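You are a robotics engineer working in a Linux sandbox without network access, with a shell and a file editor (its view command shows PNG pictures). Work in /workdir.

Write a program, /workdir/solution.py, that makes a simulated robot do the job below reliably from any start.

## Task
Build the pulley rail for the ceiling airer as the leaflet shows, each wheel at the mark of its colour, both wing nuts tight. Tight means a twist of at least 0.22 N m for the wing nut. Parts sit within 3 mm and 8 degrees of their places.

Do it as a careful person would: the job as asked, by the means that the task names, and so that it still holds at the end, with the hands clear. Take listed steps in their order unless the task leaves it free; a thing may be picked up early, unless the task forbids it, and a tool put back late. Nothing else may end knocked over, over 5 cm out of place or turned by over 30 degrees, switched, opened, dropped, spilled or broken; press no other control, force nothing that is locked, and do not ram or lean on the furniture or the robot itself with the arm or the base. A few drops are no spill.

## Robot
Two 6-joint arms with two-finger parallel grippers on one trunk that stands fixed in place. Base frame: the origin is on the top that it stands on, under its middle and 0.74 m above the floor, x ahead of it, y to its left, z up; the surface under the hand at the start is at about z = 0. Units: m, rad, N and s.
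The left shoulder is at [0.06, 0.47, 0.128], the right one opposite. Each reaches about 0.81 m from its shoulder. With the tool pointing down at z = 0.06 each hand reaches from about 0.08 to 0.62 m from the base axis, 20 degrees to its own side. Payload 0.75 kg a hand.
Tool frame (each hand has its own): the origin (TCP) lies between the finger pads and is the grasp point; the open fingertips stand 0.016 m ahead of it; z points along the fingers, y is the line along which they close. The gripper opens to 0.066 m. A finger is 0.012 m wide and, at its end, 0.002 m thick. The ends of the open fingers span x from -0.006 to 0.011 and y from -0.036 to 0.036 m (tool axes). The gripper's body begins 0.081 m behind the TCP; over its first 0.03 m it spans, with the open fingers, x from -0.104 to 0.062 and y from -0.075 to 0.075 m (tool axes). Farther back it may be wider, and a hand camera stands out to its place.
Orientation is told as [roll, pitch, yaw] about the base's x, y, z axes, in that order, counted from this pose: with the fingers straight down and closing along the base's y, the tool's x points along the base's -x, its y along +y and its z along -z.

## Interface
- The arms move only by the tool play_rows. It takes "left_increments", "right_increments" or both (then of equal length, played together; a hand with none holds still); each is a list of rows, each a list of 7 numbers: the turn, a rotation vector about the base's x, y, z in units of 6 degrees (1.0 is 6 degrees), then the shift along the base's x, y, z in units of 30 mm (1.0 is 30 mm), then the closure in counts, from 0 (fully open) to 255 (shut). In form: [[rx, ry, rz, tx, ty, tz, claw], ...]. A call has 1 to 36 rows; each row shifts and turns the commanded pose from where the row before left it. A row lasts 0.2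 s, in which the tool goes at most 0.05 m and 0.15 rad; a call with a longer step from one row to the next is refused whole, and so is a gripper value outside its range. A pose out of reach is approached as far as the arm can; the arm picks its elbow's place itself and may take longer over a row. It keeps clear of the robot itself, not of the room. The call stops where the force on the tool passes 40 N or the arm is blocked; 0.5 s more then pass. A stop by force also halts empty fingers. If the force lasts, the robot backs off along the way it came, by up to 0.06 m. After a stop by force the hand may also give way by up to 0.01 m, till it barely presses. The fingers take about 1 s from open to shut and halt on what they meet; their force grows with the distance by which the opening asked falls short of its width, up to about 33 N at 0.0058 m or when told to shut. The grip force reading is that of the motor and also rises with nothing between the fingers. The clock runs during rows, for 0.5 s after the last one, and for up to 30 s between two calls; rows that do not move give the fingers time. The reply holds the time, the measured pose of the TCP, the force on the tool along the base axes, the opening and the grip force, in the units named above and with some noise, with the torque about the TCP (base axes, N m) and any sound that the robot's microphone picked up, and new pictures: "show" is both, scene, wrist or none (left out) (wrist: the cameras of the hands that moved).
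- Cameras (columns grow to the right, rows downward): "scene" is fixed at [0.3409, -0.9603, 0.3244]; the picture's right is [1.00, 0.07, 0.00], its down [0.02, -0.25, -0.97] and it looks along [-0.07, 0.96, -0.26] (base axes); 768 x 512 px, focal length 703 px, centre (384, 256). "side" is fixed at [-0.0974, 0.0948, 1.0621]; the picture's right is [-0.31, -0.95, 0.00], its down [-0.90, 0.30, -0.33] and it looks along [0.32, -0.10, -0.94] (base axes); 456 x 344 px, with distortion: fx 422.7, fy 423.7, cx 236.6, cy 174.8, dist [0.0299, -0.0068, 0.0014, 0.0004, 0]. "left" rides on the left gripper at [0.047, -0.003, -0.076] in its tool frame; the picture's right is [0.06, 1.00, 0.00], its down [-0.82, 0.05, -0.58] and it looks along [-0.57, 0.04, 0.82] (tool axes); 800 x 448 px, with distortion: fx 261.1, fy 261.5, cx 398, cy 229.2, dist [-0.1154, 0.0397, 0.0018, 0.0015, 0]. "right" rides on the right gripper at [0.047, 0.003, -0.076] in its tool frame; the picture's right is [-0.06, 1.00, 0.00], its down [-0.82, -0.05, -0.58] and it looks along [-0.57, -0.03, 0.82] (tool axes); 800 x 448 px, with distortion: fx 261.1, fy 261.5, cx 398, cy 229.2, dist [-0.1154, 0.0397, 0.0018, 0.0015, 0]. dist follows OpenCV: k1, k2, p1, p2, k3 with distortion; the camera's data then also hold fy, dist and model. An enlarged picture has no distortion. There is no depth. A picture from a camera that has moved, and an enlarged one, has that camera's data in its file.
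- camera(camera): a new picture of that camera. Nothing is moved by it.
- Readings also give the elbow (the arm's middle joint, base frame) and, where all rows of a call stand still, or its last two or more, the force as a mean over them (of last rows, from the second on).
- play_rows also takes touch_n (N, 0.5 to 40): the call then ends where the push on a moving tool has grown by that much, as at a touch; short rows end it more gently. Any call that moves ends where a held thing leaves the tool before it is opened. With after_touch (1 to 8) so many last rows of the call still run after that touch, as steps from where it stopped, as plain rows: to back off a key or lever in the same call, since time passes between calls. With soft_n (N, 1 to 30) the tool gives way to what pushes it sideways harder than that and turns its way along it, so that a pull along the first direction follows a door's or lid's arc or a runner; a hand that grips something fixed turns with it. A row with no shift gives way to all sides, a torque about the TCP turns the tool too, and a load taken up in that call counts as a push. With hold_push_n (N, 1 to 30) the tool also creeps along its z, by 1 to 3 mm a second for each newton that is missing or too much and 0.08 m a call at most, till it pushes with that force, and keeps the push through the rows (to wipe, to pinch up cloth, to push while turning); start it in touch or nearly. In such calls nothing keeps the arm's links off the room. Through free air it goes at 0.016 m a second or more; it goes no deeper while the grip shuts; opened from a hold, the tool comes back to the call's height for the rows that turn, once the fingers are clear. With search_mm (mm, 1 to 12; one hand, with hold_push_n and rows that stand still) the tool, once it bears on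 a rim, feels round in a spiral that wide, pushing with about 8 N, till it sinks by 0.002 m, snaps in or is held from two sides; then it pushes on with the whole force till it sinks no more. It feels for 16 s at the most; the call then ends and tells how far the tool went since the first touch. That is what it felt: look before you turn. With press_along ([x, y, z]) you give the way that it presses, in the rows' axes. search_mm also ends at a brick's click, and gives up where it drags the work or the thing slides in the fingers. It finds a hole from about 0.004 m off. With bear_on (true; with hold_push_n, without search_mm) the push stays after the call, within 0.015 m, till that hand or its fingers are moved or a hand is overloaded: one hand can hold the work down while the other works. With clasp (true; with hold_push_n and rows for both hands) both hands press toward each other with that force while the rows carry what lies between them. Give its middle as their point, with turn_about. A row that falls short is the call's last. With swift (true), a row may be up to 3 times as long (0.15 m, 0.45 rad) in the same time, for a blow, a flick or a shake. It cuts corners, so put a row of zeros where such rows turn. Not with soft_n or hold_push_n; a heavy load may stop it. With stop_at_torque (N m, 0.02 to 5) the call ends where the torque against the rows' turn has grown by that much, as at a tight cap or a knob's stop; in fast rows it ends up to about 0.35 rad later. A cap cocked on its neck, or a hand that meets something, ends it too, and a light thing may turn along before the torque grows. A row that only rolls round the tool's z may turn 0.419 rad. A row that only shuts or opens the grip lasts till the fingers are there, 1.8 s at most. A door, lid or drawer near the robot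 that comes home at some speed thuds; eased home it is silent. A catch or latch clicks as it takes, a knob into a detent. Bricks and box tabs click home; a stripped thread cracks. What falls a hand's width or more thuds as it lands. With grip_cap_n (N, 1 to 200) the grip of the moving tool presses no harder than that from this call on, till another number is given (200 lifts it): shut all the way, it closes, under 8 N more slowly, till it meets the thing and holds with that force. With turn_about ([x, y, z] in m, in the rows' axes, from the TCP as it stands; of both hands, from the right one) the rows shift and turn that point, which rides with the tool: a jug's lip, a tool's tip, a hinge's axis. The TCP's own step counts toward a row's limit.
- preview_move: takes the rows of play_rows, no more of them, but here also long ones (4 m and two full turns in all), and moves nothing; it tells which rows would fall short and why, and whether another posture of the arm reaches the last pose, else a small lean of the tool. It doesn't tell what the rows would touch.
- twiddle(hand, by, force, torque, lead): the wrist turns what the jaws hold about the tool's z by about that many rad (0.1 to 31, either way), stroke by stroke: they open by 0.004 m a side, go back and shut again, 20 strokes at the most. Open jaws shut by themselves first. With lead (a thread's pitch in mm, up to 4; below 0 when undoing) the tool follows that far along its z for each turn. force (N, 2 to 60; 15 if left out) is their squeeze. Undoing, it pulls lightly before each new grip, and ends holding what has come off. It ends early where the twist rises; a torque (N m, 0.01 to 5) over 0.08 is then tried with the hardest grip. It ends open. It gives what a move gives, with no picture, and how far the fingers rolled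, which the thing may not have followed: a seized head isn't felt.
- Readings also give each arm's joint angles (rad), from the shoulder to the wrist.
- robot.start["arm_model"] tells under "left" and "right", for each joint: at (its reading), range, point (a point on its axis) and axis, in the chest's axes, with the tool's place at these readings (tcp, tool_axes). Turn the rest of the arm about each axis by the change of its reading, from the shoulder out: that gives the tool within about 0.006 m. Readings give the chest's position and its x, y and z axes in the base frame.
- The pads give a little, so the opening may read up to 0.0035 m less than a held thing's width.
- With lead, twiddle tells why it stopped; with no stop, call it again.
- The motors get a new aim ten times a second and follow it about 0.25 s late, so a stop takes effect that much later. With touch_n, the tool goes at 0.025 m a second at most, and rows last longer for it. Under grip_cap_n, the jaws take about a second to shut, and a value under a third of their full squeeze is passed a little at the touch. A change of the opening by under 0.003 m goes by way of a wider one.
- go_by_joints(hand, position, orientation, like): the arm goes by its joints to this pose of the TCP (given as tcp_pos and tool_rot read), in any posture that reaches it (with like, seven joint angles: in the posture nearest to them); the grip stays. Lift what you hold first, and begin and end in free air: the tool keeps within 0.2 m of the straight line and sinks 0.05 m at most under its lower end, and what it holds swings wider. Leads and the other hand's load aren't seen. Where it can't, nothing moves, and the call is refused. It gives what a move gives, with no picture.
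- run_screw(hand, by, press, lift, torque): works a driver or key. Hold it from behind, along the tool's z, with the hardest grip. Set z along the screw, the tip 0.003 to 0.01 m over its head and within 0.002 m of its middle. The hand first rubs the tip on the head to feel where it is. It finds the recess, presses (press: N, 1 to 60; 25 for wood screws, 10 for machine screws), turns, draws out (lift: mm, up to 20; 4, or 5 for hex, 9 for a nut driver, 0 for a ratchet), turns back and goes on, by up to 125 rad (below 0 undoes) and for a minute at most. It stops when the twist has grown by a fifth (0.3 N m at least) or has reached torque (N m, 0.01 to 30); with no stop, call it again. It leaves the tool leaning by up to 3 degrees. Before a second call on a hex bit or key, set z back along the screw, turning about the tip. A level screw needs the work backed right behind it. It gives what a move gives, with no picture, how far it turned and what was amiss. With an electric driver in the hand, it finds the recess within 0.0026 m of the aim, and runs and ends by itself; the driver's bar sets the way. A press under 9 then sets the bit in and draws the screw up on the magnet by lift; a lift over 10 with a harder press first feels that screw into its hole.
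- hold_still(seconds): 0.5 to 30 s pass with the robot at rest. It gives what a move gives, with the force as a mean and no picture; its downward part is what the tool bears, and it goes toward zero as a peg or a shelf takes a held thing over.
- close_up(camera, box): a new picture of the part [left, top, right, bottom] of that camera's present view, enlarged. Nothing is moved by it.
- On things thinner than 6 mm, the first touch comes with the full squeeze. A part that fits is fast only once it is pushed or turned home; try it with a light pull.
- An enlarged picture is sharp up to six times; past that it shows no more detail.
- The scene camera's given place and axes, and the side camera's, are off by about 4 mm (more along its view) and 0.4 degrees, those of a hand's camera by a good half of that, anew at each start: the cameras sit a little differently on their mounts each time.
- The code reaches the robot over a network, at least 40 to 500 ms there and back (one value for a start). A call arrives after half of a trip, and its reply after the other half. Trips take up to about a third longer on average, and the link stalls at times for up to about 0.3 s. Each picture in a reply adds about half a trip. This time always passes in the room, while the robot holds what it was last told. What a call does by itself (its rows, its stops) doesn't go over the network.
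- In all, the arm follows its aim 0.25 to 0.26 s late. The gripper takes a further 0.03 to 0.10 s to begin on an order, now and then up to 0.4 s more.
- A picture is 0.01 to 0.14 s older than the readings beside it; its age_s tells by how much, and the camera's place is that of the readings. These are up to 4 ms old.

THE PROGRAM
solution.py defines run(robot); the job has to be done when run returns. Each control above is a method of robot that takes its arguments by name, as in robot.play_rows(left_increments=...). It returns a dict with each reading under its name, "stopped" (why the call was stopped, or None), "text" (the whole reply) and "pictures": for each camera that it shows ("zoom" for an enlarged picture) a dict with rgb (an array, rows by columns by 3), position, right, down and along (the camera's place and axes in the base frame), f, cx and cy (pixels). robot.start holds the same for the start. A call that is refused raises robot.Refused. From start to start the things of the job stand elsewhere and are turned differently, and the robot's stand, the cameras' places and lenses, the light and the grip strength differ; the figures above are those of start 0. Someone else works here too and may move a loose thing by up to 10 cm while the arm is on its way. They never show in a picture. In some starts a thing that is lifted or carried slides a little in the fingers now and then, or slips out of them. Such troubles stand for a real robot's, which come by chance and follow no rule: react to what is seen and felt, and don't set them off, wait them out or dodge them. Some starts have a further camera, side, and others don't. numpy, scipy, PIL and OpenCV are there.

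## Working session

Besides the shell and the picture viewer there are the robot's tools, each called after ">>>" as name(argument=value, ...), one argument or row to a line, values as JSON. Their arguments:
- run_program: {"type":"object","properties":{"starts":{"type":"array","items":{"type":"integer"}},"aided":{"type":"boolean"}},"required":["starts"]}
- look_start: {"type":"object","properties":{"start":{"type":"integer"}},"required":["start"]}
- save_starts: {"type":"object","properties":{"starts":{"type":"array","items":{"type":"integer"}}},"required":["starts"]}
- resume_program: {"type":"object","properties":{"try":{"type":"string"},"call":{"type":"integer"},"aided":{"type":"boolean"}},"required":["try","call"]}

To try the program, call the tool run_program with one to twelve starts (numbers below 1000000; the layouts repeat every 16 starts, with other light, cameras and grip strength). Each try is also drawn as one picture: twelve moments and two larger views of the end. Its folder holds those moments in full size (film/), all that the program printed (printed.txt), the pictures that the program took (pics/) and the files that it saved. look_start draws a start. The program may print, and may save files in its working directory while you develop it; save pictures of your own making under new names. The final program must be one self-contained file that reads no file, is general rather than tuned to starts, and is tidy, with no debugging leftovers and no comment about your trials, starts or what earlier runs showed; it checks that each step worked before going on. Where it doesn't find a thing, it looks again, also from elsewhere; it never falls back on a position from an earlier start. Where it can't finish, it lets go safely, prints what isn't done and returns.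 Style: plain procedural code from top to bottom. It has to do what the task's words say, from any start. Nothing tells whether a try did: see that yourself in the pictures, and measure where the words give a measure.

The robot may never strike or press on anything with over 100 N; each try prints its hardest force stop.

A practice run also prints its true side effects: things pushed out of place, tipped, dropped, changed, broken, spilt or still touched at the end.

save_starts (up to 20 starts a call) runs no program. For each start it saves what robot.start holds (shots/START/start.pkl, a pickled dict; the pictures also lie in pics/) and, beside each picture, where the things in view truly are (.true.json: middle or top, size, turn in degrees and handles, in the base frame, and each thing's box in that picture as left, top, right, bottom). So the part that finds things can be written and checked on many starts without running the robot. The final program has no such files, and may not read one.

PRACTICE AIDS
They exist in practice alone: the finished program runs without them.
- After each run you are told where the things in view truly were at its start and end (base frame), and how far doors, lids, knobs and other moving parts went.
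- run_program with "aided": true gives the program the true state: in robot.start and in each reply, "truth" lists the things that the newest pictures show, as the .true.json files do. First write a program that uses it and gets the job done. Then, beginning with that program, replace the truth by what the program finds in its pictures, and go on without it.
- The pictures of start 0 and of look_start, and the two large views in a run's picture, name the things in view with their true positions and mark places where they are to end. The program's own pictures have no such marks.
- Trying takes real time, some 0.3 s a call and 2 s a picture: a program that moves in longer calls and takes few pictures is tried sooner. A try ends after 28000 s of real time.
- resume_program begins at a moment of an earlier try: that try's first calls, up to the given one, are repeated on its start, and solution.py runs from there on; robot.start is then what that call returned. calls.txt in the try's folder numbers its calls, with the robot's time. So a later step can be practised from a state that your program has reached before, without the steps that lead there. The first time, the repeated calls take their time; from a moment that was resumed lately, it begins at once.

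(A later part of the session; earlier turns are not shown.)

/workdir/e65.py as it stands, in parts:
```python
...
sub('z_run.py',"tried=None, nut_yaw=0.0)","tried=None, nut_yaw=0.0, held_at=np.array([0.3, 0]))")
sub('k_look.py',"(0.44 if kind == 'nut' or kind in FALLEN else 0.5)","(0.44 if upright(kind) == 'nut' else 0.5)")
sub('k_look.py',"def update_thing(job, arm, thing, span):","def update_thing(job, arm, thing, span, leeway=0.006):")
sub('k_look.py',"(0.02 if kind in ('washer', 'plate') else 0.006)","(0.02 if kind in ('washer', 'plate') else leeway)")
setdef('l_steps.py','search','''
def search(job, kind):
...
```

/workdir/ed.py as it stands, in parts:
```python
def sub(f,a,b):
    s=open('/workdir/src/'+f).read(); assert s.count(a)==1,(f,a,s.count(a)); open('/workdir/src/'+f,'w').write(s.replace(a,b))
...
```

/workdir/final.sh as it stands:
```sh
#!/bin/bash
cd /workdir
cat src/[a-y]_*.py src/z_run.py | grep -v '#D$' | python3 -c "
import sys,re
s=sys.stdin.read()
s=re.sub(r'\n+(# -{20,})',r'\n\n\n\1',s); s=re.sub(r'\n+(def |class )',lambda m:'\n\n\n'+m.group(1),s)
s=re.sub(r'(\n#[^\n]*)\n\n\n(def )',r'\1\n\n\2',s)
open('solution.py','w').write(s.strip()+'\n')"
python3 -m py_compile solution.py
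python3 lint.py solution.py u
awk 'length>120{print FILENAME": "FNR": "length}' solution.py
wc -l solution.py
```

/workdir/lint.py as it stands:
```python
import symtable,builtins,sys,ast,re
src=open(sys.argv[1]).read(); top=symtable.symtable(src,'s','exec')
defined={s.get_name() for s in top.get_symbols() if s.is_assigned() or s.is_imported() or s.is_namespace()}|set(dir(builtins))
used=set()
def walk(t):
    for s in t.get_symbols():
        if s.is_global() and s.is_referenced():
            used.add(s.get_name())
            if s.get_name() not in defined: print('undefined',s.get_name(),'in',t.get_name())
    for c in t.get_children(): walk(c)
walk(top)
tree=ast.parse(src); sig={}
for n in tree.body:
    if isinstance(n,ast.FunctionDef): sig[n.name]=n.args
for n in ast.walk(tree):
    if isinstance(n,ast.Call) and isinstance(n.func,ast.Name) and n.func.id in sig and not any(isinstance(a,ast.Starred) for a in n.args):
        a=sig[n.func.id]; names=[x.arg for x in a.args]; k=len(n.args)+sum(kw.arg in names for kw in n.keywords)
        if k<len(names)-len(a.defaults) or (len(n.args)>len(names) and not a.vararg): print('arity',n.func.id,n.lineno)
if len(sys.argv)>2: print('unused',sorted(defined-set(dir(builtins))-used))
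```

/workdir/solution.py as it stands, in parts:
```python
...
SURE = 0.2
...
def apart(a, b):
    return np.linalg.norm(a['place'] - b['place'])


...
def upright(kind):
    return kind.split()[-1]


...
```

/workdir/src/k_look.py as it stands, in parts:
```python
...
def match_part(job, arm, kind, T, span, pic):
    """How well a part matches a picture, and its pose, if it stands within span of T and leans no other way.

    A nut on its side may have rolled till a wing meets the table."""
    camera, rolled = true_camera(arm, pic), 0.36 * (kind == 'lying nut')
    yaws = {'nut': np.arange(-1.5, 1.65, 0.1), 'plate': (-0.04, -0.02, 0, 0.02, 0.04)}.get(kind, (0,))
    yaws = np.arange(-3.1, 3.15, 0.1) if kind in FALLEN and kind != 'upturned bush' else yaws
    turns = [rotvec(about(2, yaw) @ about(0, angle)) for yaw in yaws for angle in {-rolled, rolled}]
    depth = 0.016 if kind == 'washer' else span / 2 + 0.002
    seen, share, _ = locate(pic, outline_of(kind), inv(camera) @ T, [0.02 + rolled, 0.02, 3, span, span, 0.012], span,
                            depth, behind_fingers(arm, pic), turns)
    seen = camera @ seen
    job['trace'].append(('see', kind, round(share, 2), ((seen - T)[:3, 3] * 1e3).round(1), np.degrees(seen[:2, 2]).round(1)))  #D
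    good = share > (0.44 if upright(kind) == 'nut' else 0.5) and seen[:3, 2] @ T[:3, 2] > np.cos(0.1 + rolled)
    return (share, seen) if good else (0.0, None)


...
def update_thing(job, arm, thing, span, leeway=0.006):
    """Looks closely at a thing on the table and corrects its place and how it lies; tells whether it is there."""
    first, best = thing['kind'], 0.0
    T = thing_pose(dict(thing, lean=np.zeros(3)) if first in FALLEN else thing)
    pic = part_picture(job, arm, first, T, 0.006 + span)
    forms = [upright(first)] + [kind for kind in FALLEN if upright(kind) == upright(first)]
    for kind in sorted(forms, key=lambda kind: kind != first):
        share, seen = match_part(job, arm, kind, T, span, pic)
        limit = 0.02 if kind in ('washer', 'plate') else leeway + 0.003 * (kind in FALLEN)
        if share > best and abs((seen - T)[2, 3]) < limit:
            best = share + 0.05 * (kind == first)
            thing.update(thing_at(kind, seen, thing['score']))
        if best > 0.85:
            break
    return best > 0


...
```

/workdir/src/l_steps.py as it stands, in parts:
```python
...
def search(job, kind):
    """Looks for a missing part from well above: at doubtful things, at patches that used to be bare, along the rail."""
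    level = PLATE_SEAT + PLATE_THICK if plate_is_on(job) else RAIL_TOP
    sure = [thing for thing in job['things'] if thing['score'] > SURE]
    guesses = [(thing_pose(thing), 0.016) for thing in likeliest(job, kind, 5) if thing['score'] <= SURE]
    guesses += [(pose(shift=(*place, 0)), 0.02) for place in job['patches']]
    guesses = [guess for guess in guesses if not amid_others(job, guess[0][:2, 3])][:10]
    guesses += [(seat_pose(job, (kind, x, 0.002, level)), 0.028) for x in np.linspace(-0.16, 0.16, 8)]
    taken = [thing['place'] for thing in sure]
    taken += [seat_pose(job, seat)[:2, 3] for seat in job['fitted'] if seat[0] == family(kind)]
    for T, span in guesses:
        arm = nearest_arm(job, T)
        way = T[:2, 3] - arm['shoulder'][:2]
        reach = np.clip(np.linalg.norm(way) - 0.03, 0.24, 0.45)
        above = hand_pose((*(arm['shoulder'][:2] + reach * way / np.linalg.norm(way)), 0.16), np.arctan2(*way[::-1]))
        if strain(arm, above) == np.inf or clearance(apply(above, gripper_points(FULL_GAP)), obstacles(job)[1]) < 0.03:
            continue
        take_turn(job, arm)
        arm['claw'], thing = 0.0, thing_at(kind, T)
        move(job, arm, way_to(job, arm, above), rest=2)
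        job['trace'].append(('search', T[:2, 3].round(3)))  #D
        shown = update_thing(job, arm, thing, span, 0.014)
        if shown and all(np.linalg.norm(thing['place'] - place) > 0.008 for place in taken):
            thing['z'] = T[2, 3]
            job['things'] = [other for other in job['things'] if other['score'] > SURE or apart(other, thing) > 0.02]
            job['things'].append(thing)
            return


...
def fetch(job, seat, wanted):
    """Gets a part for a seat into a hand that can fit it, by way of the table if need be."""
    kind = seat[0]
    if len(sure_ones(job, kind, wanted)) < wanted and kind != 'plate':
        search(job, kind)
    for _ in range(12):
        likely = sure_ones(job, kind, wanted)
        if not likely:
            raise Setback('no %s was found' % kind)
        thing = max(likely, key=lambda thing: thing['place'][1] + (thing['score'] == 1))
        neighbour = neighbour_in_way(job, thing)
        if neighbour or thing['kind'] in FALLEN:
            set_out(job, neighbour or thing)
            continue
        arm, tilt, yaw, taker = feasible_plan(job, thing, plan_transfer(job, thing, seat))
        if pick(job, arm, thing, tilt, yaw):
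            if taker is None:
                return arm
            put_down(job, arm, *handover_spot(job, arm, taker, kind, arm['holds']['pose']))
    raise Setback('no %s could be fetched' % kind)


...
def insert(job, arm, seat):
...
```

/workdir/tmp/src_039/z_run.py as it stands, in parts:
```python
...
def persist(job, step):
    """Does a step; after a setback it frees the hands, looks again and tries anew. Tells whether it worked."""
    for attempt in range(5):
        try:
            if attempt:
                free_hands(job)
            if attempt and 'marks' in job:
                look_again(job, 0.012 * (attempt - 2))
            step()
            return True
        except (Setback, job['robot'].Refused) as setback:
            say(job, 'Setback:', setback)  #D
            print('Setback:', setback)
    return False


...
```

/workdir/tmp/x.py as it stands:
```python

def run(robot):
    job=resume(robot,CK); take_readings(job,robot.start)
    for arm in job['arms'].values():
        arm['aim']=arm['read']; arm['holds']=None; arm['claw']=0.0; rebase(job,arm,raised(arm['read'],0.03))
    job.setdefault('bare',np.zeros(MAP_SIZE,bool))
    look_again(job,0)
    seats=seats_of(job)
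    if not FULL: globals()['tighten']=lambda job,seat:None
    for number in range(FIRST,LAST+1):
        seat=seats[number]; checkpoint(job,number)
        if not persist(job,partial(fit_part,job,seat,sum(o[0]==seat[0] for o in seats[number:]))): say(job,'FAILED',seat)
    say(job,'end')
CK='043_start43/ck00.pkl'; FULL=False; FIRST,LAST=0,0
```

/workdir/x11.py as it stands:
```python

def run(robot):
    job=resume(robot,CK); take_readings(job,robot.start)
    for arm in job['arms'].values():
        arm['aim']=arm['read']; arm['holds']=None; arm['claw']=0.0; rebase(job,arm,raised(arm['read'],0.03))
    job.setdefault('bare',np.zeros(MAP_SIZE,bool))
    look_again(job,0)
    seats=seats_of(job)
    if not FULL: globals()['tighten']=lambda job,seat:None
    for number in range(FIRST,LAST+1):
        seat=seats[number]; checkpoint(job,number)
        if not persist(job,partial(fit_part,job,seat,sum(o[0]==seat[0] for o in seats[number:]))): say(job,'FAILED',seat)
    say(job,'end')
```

View /workdir/tmp/a.png

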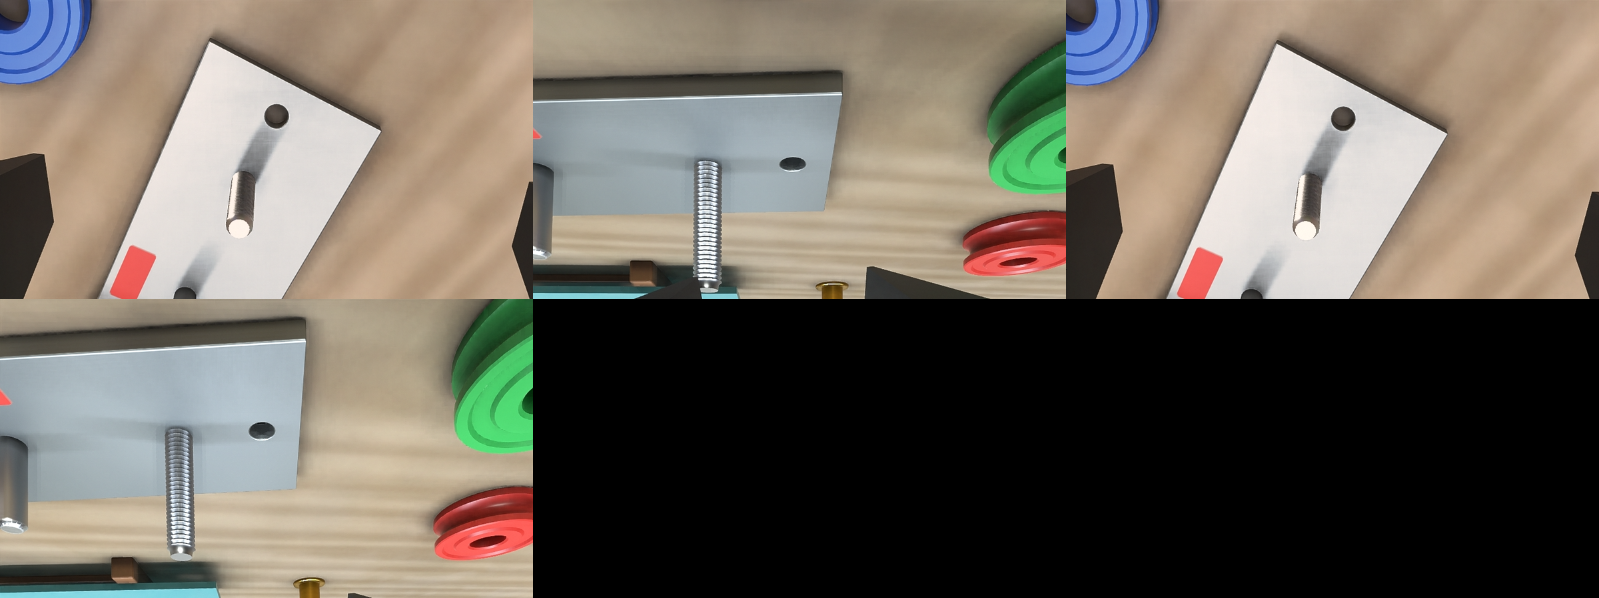

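```bash
cd /workdir; cat > tmp/e.py <<'EOF'
import sys; sys.path.insert(0,'/workdir')
from ed import *
sub('k_look.py',"""    good = share > (0.44 if upright(kind) == 'nut' else 0.5) and seen[:3, 2] @ T[:3, 2] > np.cos(0.1 + rolled)
    return (share, seen) if good else (0.0, None)""","""    least = 0.44 if upright(kind) == 'nut' else 0.6 if kind in ('lying spacer', 'lying roller') else 0.5
    return (share, seen) if share > least and seen[:3, 2] @ T[:3, 2] > np.cos(0.1 + rolled) else (0.0, None)""")
sub('k_look.py',"corrects its place and how it lies; tells whether it is there.","corrects its place and how it lies; returns the match, 0 for none.")
sub('k_look.py',"    return best > 0\n","    return best\n")
sub('l_steps.py',"""    for T, span in guesses:
""","""    found, best = None, 0.0
    for T, span in guesses:
""")
sub('l_steps.py',"""        shown = update_thing(job, arm, thing, span, 0.014)
        if shown and all(np.linalg.norm(thing['place'] - place) > 0.008 for place in taken):
            thing['z'] = T[2, 3]
            job['things'] = [other for other in job['things'] if other['score'] > SURE or apart(other, thing) > 0.02]
            job['things'].append(thing)
            return
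""","""        share = update_thing(job, arm, thing, span, 0.014)
        if share > best and all(np.linalg.norm(thing['place'] - place) > 0.008 for place in taken):
            found, best = dict(thing, z=T[2, 3]), share
        if best > 0.72:
            break
    if found:
        job['things'] = [other for other in job['things'] if other['score'] > SURE or apart(other, found) > 0.02]
        job['things'].append(found)
""")
EOF
python3 tmp/e.py; (cat x11.py; echo "CK='043_start43/ck00.pkl'; FULL=False; FIRST,LAST=0,0") > tmp/x.py; ./build.sh tmp/x.py; sed -i 's/for attempt in range(5):/for attempt in range(2):/; s/for _ in range(12):/for _ in range(6):/' solution.py
```

```text
(no output)
```

>>> resume_program(
  try="043_start43",
  call=70,
)

```text
start 43: the program ran to its end; ended at 340 s after 66 calls; force stops 0; side effects: none; picture: runs/045_start43/film.png
truly, at the start (base frame, m): steel pulley rail middle [0.31, -0.067, 0.02], turned -82.0 degrees; white guide roller middle [0.23, -0.144, 0.009], turned 147.0 degrees; white guide roller middle [0.223, -0.412, 0.009], turned 180.0 degrees; white guide roller middle [0.156, -0.155, 0.009], turned 61.0 degrees; brass bush middle [0.325, 0.345, 0.009], turned 131.0 degrees; red pulley wheel middle [0.338, 0.206, 0.007], turned -129.0 degrees; brass bush middle [0.039, 0.256, 0.009], turned 141.0 degrees; yellow pulley wheel middle [0.115, -0.027, 0.007], turned 13.0 degrees; brass bush middle [0.515, 0.239, 0.009], turned -94.0 degrees; green pulley wheel middle [0.255, 0.166, 0.007], turned 84.0 degrees; brass bush middle [0.44, 0.147, 0.009], turned 100.0 degrees; blue pulley wheel middle [0.203, 0.085, 0.007], turned 64.0 degrees; teal cover plate middle [0.438, -0.074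, 0.014], turned -86.0 degrees; black spacer middle [0.138, -0.09, 0.009], turned -79.0 degrees; orange fibre washer middle [0.453, -0.291, 0.016], turned -86.0 degrees; black spacer middle [0.114, -0.182, 0.009], turned 134.0 degrees
truly, at the end (base frame, m): steel pulley rail middle [0.309, -0.066, 0.02], turned -82.0 degrees; white guide roller middle [0.23, -0.144, 0.009], turned 147.0 degrees; white guide roller middle [0.223, -0.412, 0.009], turned 180.0 degrees; white guide roller middle [0.156, -0.155, 0.009], turned 61.0 degrees; brass bush middle [0.325, 0.345, 0.009], turned 131.0 degrees; red pulley wheel middle [0.338, 0.206, 0.007], turned -129.0 degrees; brass bush middle [0.039, 0.256, 0.009], turned 141.0 degrees; yellow pulley wheel middle [0.115, -0.027, 0.007], turned 13.0 degrees; brass bush middle [0.515, 0.239, 0.009], turned -94.0 degrees; green pulley wheel middle [0.255, 0.166, 0.007], turned 84.0 degrees; brass bush middle [0.44, 0.147, 0.009], turned 100.0 degrees; blue pulley wheel middle [0.203, 0.085, 0.007], turned 64.0 degrees; teal cover plate middle [0.438, -0.074, 0.014], turned -86.0 degrees; black spacer middle [0.287, 0.077, 0.014], turned -163.0 degrees; orange fibre washer middle [0.453, -0.291, 0.016], turned -86.0 degrees; black spacer middle [0.114, -0.182, 0.009], turned 134.0 degrees
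```

```bash
cd /workdir && ./final.sh; wc -l solution.py; grep -n -i -E "trace|dbg|debug|pickle|open\(|truth|start [0-9]" solution.py | head -30; diff tmp/final_039.py solution.py | head -200
```

```text
unused ['run']
2058 solution.py
2058 solution.py
64c64
<                'upturned bush': 0.015, 'lying nut': 0.007, 'upturned nut': 0.006}
---
>                'upturned bush': 0.015, 'lying nut': 0.0105, 'upturned nut': 0.006}
998,999c998,999
<     """A thing on the table; all but the plate are taken to stand upright."""
<     lean = lean_of(T) * (kind == 'plate')
---
>     """A thing on the table; all but the plate and a nut on its side are taken to be level."""
>     lean = lean_of(T) * (kind in ('plate', 'lying nut'))
1143c1143
<     return min(GRIP_WIDTH[family(kind)] + (0.018 if kind in ('bush', 'nut') else 0.014), FULL_GAP)
---
>     return min(GRIP_WIDTH[family(kind)] + {'bush': 0.018, 'nut': 0.018, 'lying nut': 0.007}.get(kind, 0.014), FULL_GAP)
1357a1358,1359
>     if best[1] is None:
>         raise Setback('there is no room to put the %s down' % kind)
1496,1497c1498,1501
<     """How well a part matches a picture, and its pose, if it stands within span of T and leans no other way."""
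<     camera = true_camera(arm, pic)
---
>     """How well a part matches a picture, and its pose, if it stands within span of T and leans no other way.
> 
>     A nut on its side may have rolled till a wing meets the table."""
>     camera, rolled = true_camera(arm, pic), 0.36 * (kind == 'lying nut')
1499a1504
>     turns = [rotvec(about(2, yaw) @ about(0, angle)) for yaw in yaws for angle in {-rolled, rolled}]
1501,1502c1506,1507
<     seen, share, _ = locate(pic, outline_of(kind), inv(camera) @ T, [0.02, 0.02, 3] + [span] * 2 + [0.012], span, depth,
<                             behind_fingers(arm, pic), [(0, 0, yaw) for yaw in yaws])
---
>     seen, share, _ = locate(pic, outline_of(kind), inv(camera) @ T, [0.02 + rolled, 0.02, 3, span, span, 0.012], span,
>                             depth, behind_fingers(arm, pic), turns)
1504,1505c1509,1510
<     good = share > (0.44 if upright(kind) == 'nut' else 0.5) and seen[:3, 2] @ T[:3, 2] > 0.995
<     return (share, seen) if good else (0.0, None)
---
>     least = 0.44 if upright(kind) == 'nut' else 0.6 if kind in ('lying spacer', 'lying roller') else 0.5
>     return (share, seen) if share > least and seen[:3, 2] @ T[:3, 2] > np.cos(0.1 + rolled) else (0.0, None)
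1513,1514c1518,1520
<     """Looks closely at a thing on the table and corrects its place and how it lies; tells whether it is there."""
<     first, T, best = thing['kind'], thing_pose(thing), 0.0
---
>     """Looks closely at a thing on the table and corrects its place and how it lies; returns the match, 0 for none."""
>     first, best = thing['kind'], 0.0
>     T = thing_pose(dict(thing, lean=np.zeros(3)) if first in FALLEN else thing)
1525c1531
<     return best > 0
---
>     return best
1602c1608,1609
<         if np.linalg.norm(thing['place'] - before[:2, 3]) < 0.004 and abs(turn) < 0.02:
---
>         change = step_between(before, thing_pose(thing, yaw))
>         if np.linalg.norm(change[3:5]) < 0.004 and abs(turn) < 0.02 and np.linalg.norm(change[:2]) < 0.06:
1660a1668,1673
> def amid_others(job, place):
>     """Whether things that are no part of the job stand round a place."""
>     distances = np.linalg.norm(job['others'][:, :2] - place, axis=1)
>     return ((distances > 0.025) & (distances < 0.075)).sum() > 5
> 
> 
1666c1679,1680
<     guesses += [(pose(shift=(*place, 0)), 0.02) for place in job['patches'][:8]]
---
>     guesses += [(pose(shift=(*place, 0)), 0.02) for place in job['patches']]
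>     guesses = [guess for guess in guesses if not amid_others(job, guess[0][:2, 3])][:10]
1669a1684
>     found, best = None, 0.0
1680,1685c1695,1702
<         shown = update_thing(job, arm, thing, span, 0.014)
<         if shown and all(np.linalg.norm(thing['place'] - place) > 0.008 for place in taken):
<             thing['z'] = T[2, 3]
<             job['things'] = [other for other in job['things'] if other['score'] > SURE or apart(other, thing) > 0.02]
<             job['things'].append(thing)
<             return
---
>         share = update_thing(job, arm, thing, span, 0.014)
>         if share > best and all(np.linalg.norm(thing['place'] - place) > 0.008 for place in taken):
>             found, best = dict(thing, z=T[2, 3]), share
>         if best > 0.72:
>             break
>     if found:
>         job['things'] = [other for other in job['things'] if other['score'] > SURE or apart(other, found) > 0.02]
>         job['things'].append(found)
```

```bash
cd /workdir && cp solution.py tmp/final_046.py && rm -rf tmp/src_046 && cp -r src tmp/src_046 && python3 -c "import ast;ast.parse(open('solution.py').read())" && awk 'length>120' solution.py | wc -l && sed -n 1,110p solution.py
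```

```text
0
"""Builds the pulley rail of the ceiling airer."""
import re
from contextlib import suppress
from functools import partial
from itertools import permutations

import cv2
import numpy as np
from scipy.optimize import nnls
from scipy.spatial.transform import Rotation

cv2.setNumThreads(1)

# The rail's own frame: x along it, the marks on the -y side, origin on the table amid the axles.
RAIL_TOP, STUD_TOP, AXLE_TOP, PIN_TOP, BUSH_TOP = 0.005, 0.0406, 0.030, 0.0217, 0.0229
STUDS = [(-0.145, 0.0), (0.145, 0.0)]
AXLES = [(-0.096, 0.0), (-0.032, 0.0), (0.032, 0.0), (0.096, 0.0)]
PINS = [(-0.064, 0.022), (0.0, 0.022), (0.064, 0.022)]
PLATE_THICK, PLATE_HOLE = 0.004, 0.0047
PARTS = {
    'spacer': dict(radius=0.00997, height=0.018, bore=0.0044, chamfer=0.0008),
    'roller': dict(radius=0.00674, height=0.017, bore=0.00275, chamfer=0.0008),
    'bush': dict(radius=0.00696, height=0.0179, bore=0.00426),
    'wheel': dict(radius=0.022, height=0.014, bore=0.0073, chamfer=0.0008),
    'washer': dict(radius=0.012, height=0.004, bore=0.00435, chamfer=0.00055),
    'nut': dict(radius=0.0195, height=0.020, bore=0.00454),
    'plate': dict(radius=0.026, height=0.004, bore=0.0047),
}
HUB_RADIUS, HUB_HEIGHT, FLANGE_RADIUS = 0.0083, 0.0103, 0.01093
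WING = np.array([(6.56, 10.3), (11.05, 19.0), (16.75, 20.0), (18.3, 18.45), (19.45, 13.2), (8.8, 0)]) / 1000
FAINT_EDGE = 0.12
UPPER_ARM, ARM_BEND, FOREARM, HAND = 0.30594, 0.1974, 0.300, 0.1998
TURN_UNIT, SHIFT_UNIT, FULL_GAP = np.radians(6), 0.03, 0.066
# For each joint: how far friction lets it trail, how far before its goal it is stopped for the last approach (rad),
# and how stiff it is (N m per rad).
FRICTION = np.array([0.006, 0.012, 0.007, 0.003, 0.005, 0.005])
SHORT_OF = np.array([0.006, 0, 0, 0, 0, 0.012])
STIFFNESS = np.array([45, 220, 170, 70, 40, 10])
# A fingertip in the tool's frame, y counted from its pad: near corner, outer corner, a point up its back,
# far corner, a point up its far edge.
FINGER = np.array([[8.6, 0, 14.4], [8.6, 1.6, 14.4], [11.04, 7.43, 1.66], [-0.9, -0.25, 13.4],
                   [-16.6, 4.16, -31.8]]) / 1000
PLATE_REST, PLATE_SEAT, WASHER_SEAT, NUT_SEAT = 0.012, 0.023, 0.027, 0.031
COLOURS = ('red', 'yellow', 'green', 'blue')
# How a thing shows from above, as mean and spread: width, length (mm, less what a slanting view adds),
# fill of its box, brightness, redness, yellowness.
LOOKS = {
    'red': ((48, 3), (47, 4), (0.79, 0.06), (-0.3, 0.3), (0.58, 0.25), (-0.09, 0.1)),
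    'yellow': ((48, 3), (47, 4), (0.79, 0.06), (-0.05, 0.3), (-0.02, 0.08), (0.58, 0.28)),
    'green': ((48, 3), (47, 4), (0.79, 0.06), (-0.3, 0.3), (-0.62, 0.22), (0.27, 0.18)),
    'blue': ((48, 3), (47, 4), (0.79, 0.06), (-0.15, 0.3), (-0.35, 0.16), (-0.52, 0.2)),
    'bush': ((22, 3), (22, 5), (0.75, 0.07), (-0.5, 0.4), (0.11, 0.1), (0.5, 0.22)),
    'roller': ((13.5, 2.5), (11, 6), (0.77, 0.1), (0.15, 0.3), (-0.09, 0.04), (-0.11, 0.05)),
    'spacer': ((21, 2), (22, 4), (0.8, 0.05), (-0.82, 0.2), (-0.09, 0.04), (-0.13, 0.04)),
    'nut': ((19, 4.5), (32, 7), (0.6, 0.07), (-0.35, 0.2), (-0.08, 0.04), (-0.1, 0.04)),
    'washer': ((27, 3.5), (21, 5), (0.77, 0.07), (-0.2, 0.25), (0.34, 0.11), (0.12, 0.07)),
}
MAP_CORNER, MAP_CELL, MAP_SIZE = np.array([-0.1, -0.8]), 0.005, (180, 300)
# A thing whose likeness to a part is less than this is taken for one only after a close look.
SURE = 0.2
PAD = np.array([0.0035, 0, 0.009])
GRIP_HEIGHT = {'spacer': 0.012, 'roller': 0.0115, 'bush': 0.012, 'wheel': 0.0085, 'washer': 0.0058, 'nut': 0.0072,
               'plate': 0.0035, 'lying spacer': 0.009, 'lying roller': 0.007, 'lying bush': 0.0075,
               'upturned bush': 0.015, 'lying nut': 0.0105, 'upturned nut': 0.006}
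GRIP_WIDTH = {'spacer': 0.020, 'roller': 0.0135, 'bush': 0.014, 'wheel': 0.044, 'washer': 0.024, 'nut': 0.0166,
              'plate': 0.052, 'lying spacer': 0.020, 'lying roller': 0.0135, 'lying bush': 0.014,
              'upturned bush': 0.0215, 'lying nut': 0.0385, 'upturned nut': 0.0385}
# How a small part may lie after a fall: its lean, the place on its axis where it is gripped, and the lean from which
# it rights itself.
FALLEN = {'lying spacer': (1.571, 0.009, 0.55), 'lying roller': (1.571, 0.0085, 0.35),
          'lying bush': (1.815, 0.012, 0.8), 'upturned bush': (3.142, 0.001, 0.8),
          'lying nut': (1.571, 0.014, 0.62), 'upturned nut': (2.18, 0.014, 0.62)}
TILTS = (0, 0.17, 0.33, 0.46, 0.6, 0.75, -0.17, -0.33)
RIGHTING_TILTS = (0.9, 0.75, 0.6, 0.35, 0.1, -0.1, -0.35, -0.52, -0.68)
TRAVEL_HEIGHT, PEG_HEIGHT, COLLISION = 0.085, 0.014, 20
# The twist asked for is counted beyond the wrist's friction, with a margin over the 0.22 N m that the task names.
ROLL_END, NUT_CLEAR, TIGHT_TWIST = 2.7, 0.052, 0.33


class Setback(Exception):
    """A step that did not work."""


# ---------------------------------------------------------------- poses and cameras

def pose(turn=(0, 0, 0), shift=(0, 0, 0)):
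    T = np.eye(4)
    T[:3, :3] = Rotation.from_rotvec(np.asarray(turn, float)).as_matrix()
    T[:3, 3] = shift
    return T


def inv(T):
    out = np.eye(4)
    out[:3, :3] = T[:3, :3].T
    out[:3, 3] = -T[:3, :3].T @ T[:3, 3]
    return out


def apply(T, points):
    return np.asarray(points, float) @ T[:3, :3].T + T[:3, 3]


def rotvec(T):
    return Rotation.from_matrix(T[:3, :3]).as_rotvec()


def step_between(A, B):
    """Turn and shift, in A's axes, that lead from pose A to pose B."""
    D = inv(A) @ B
```

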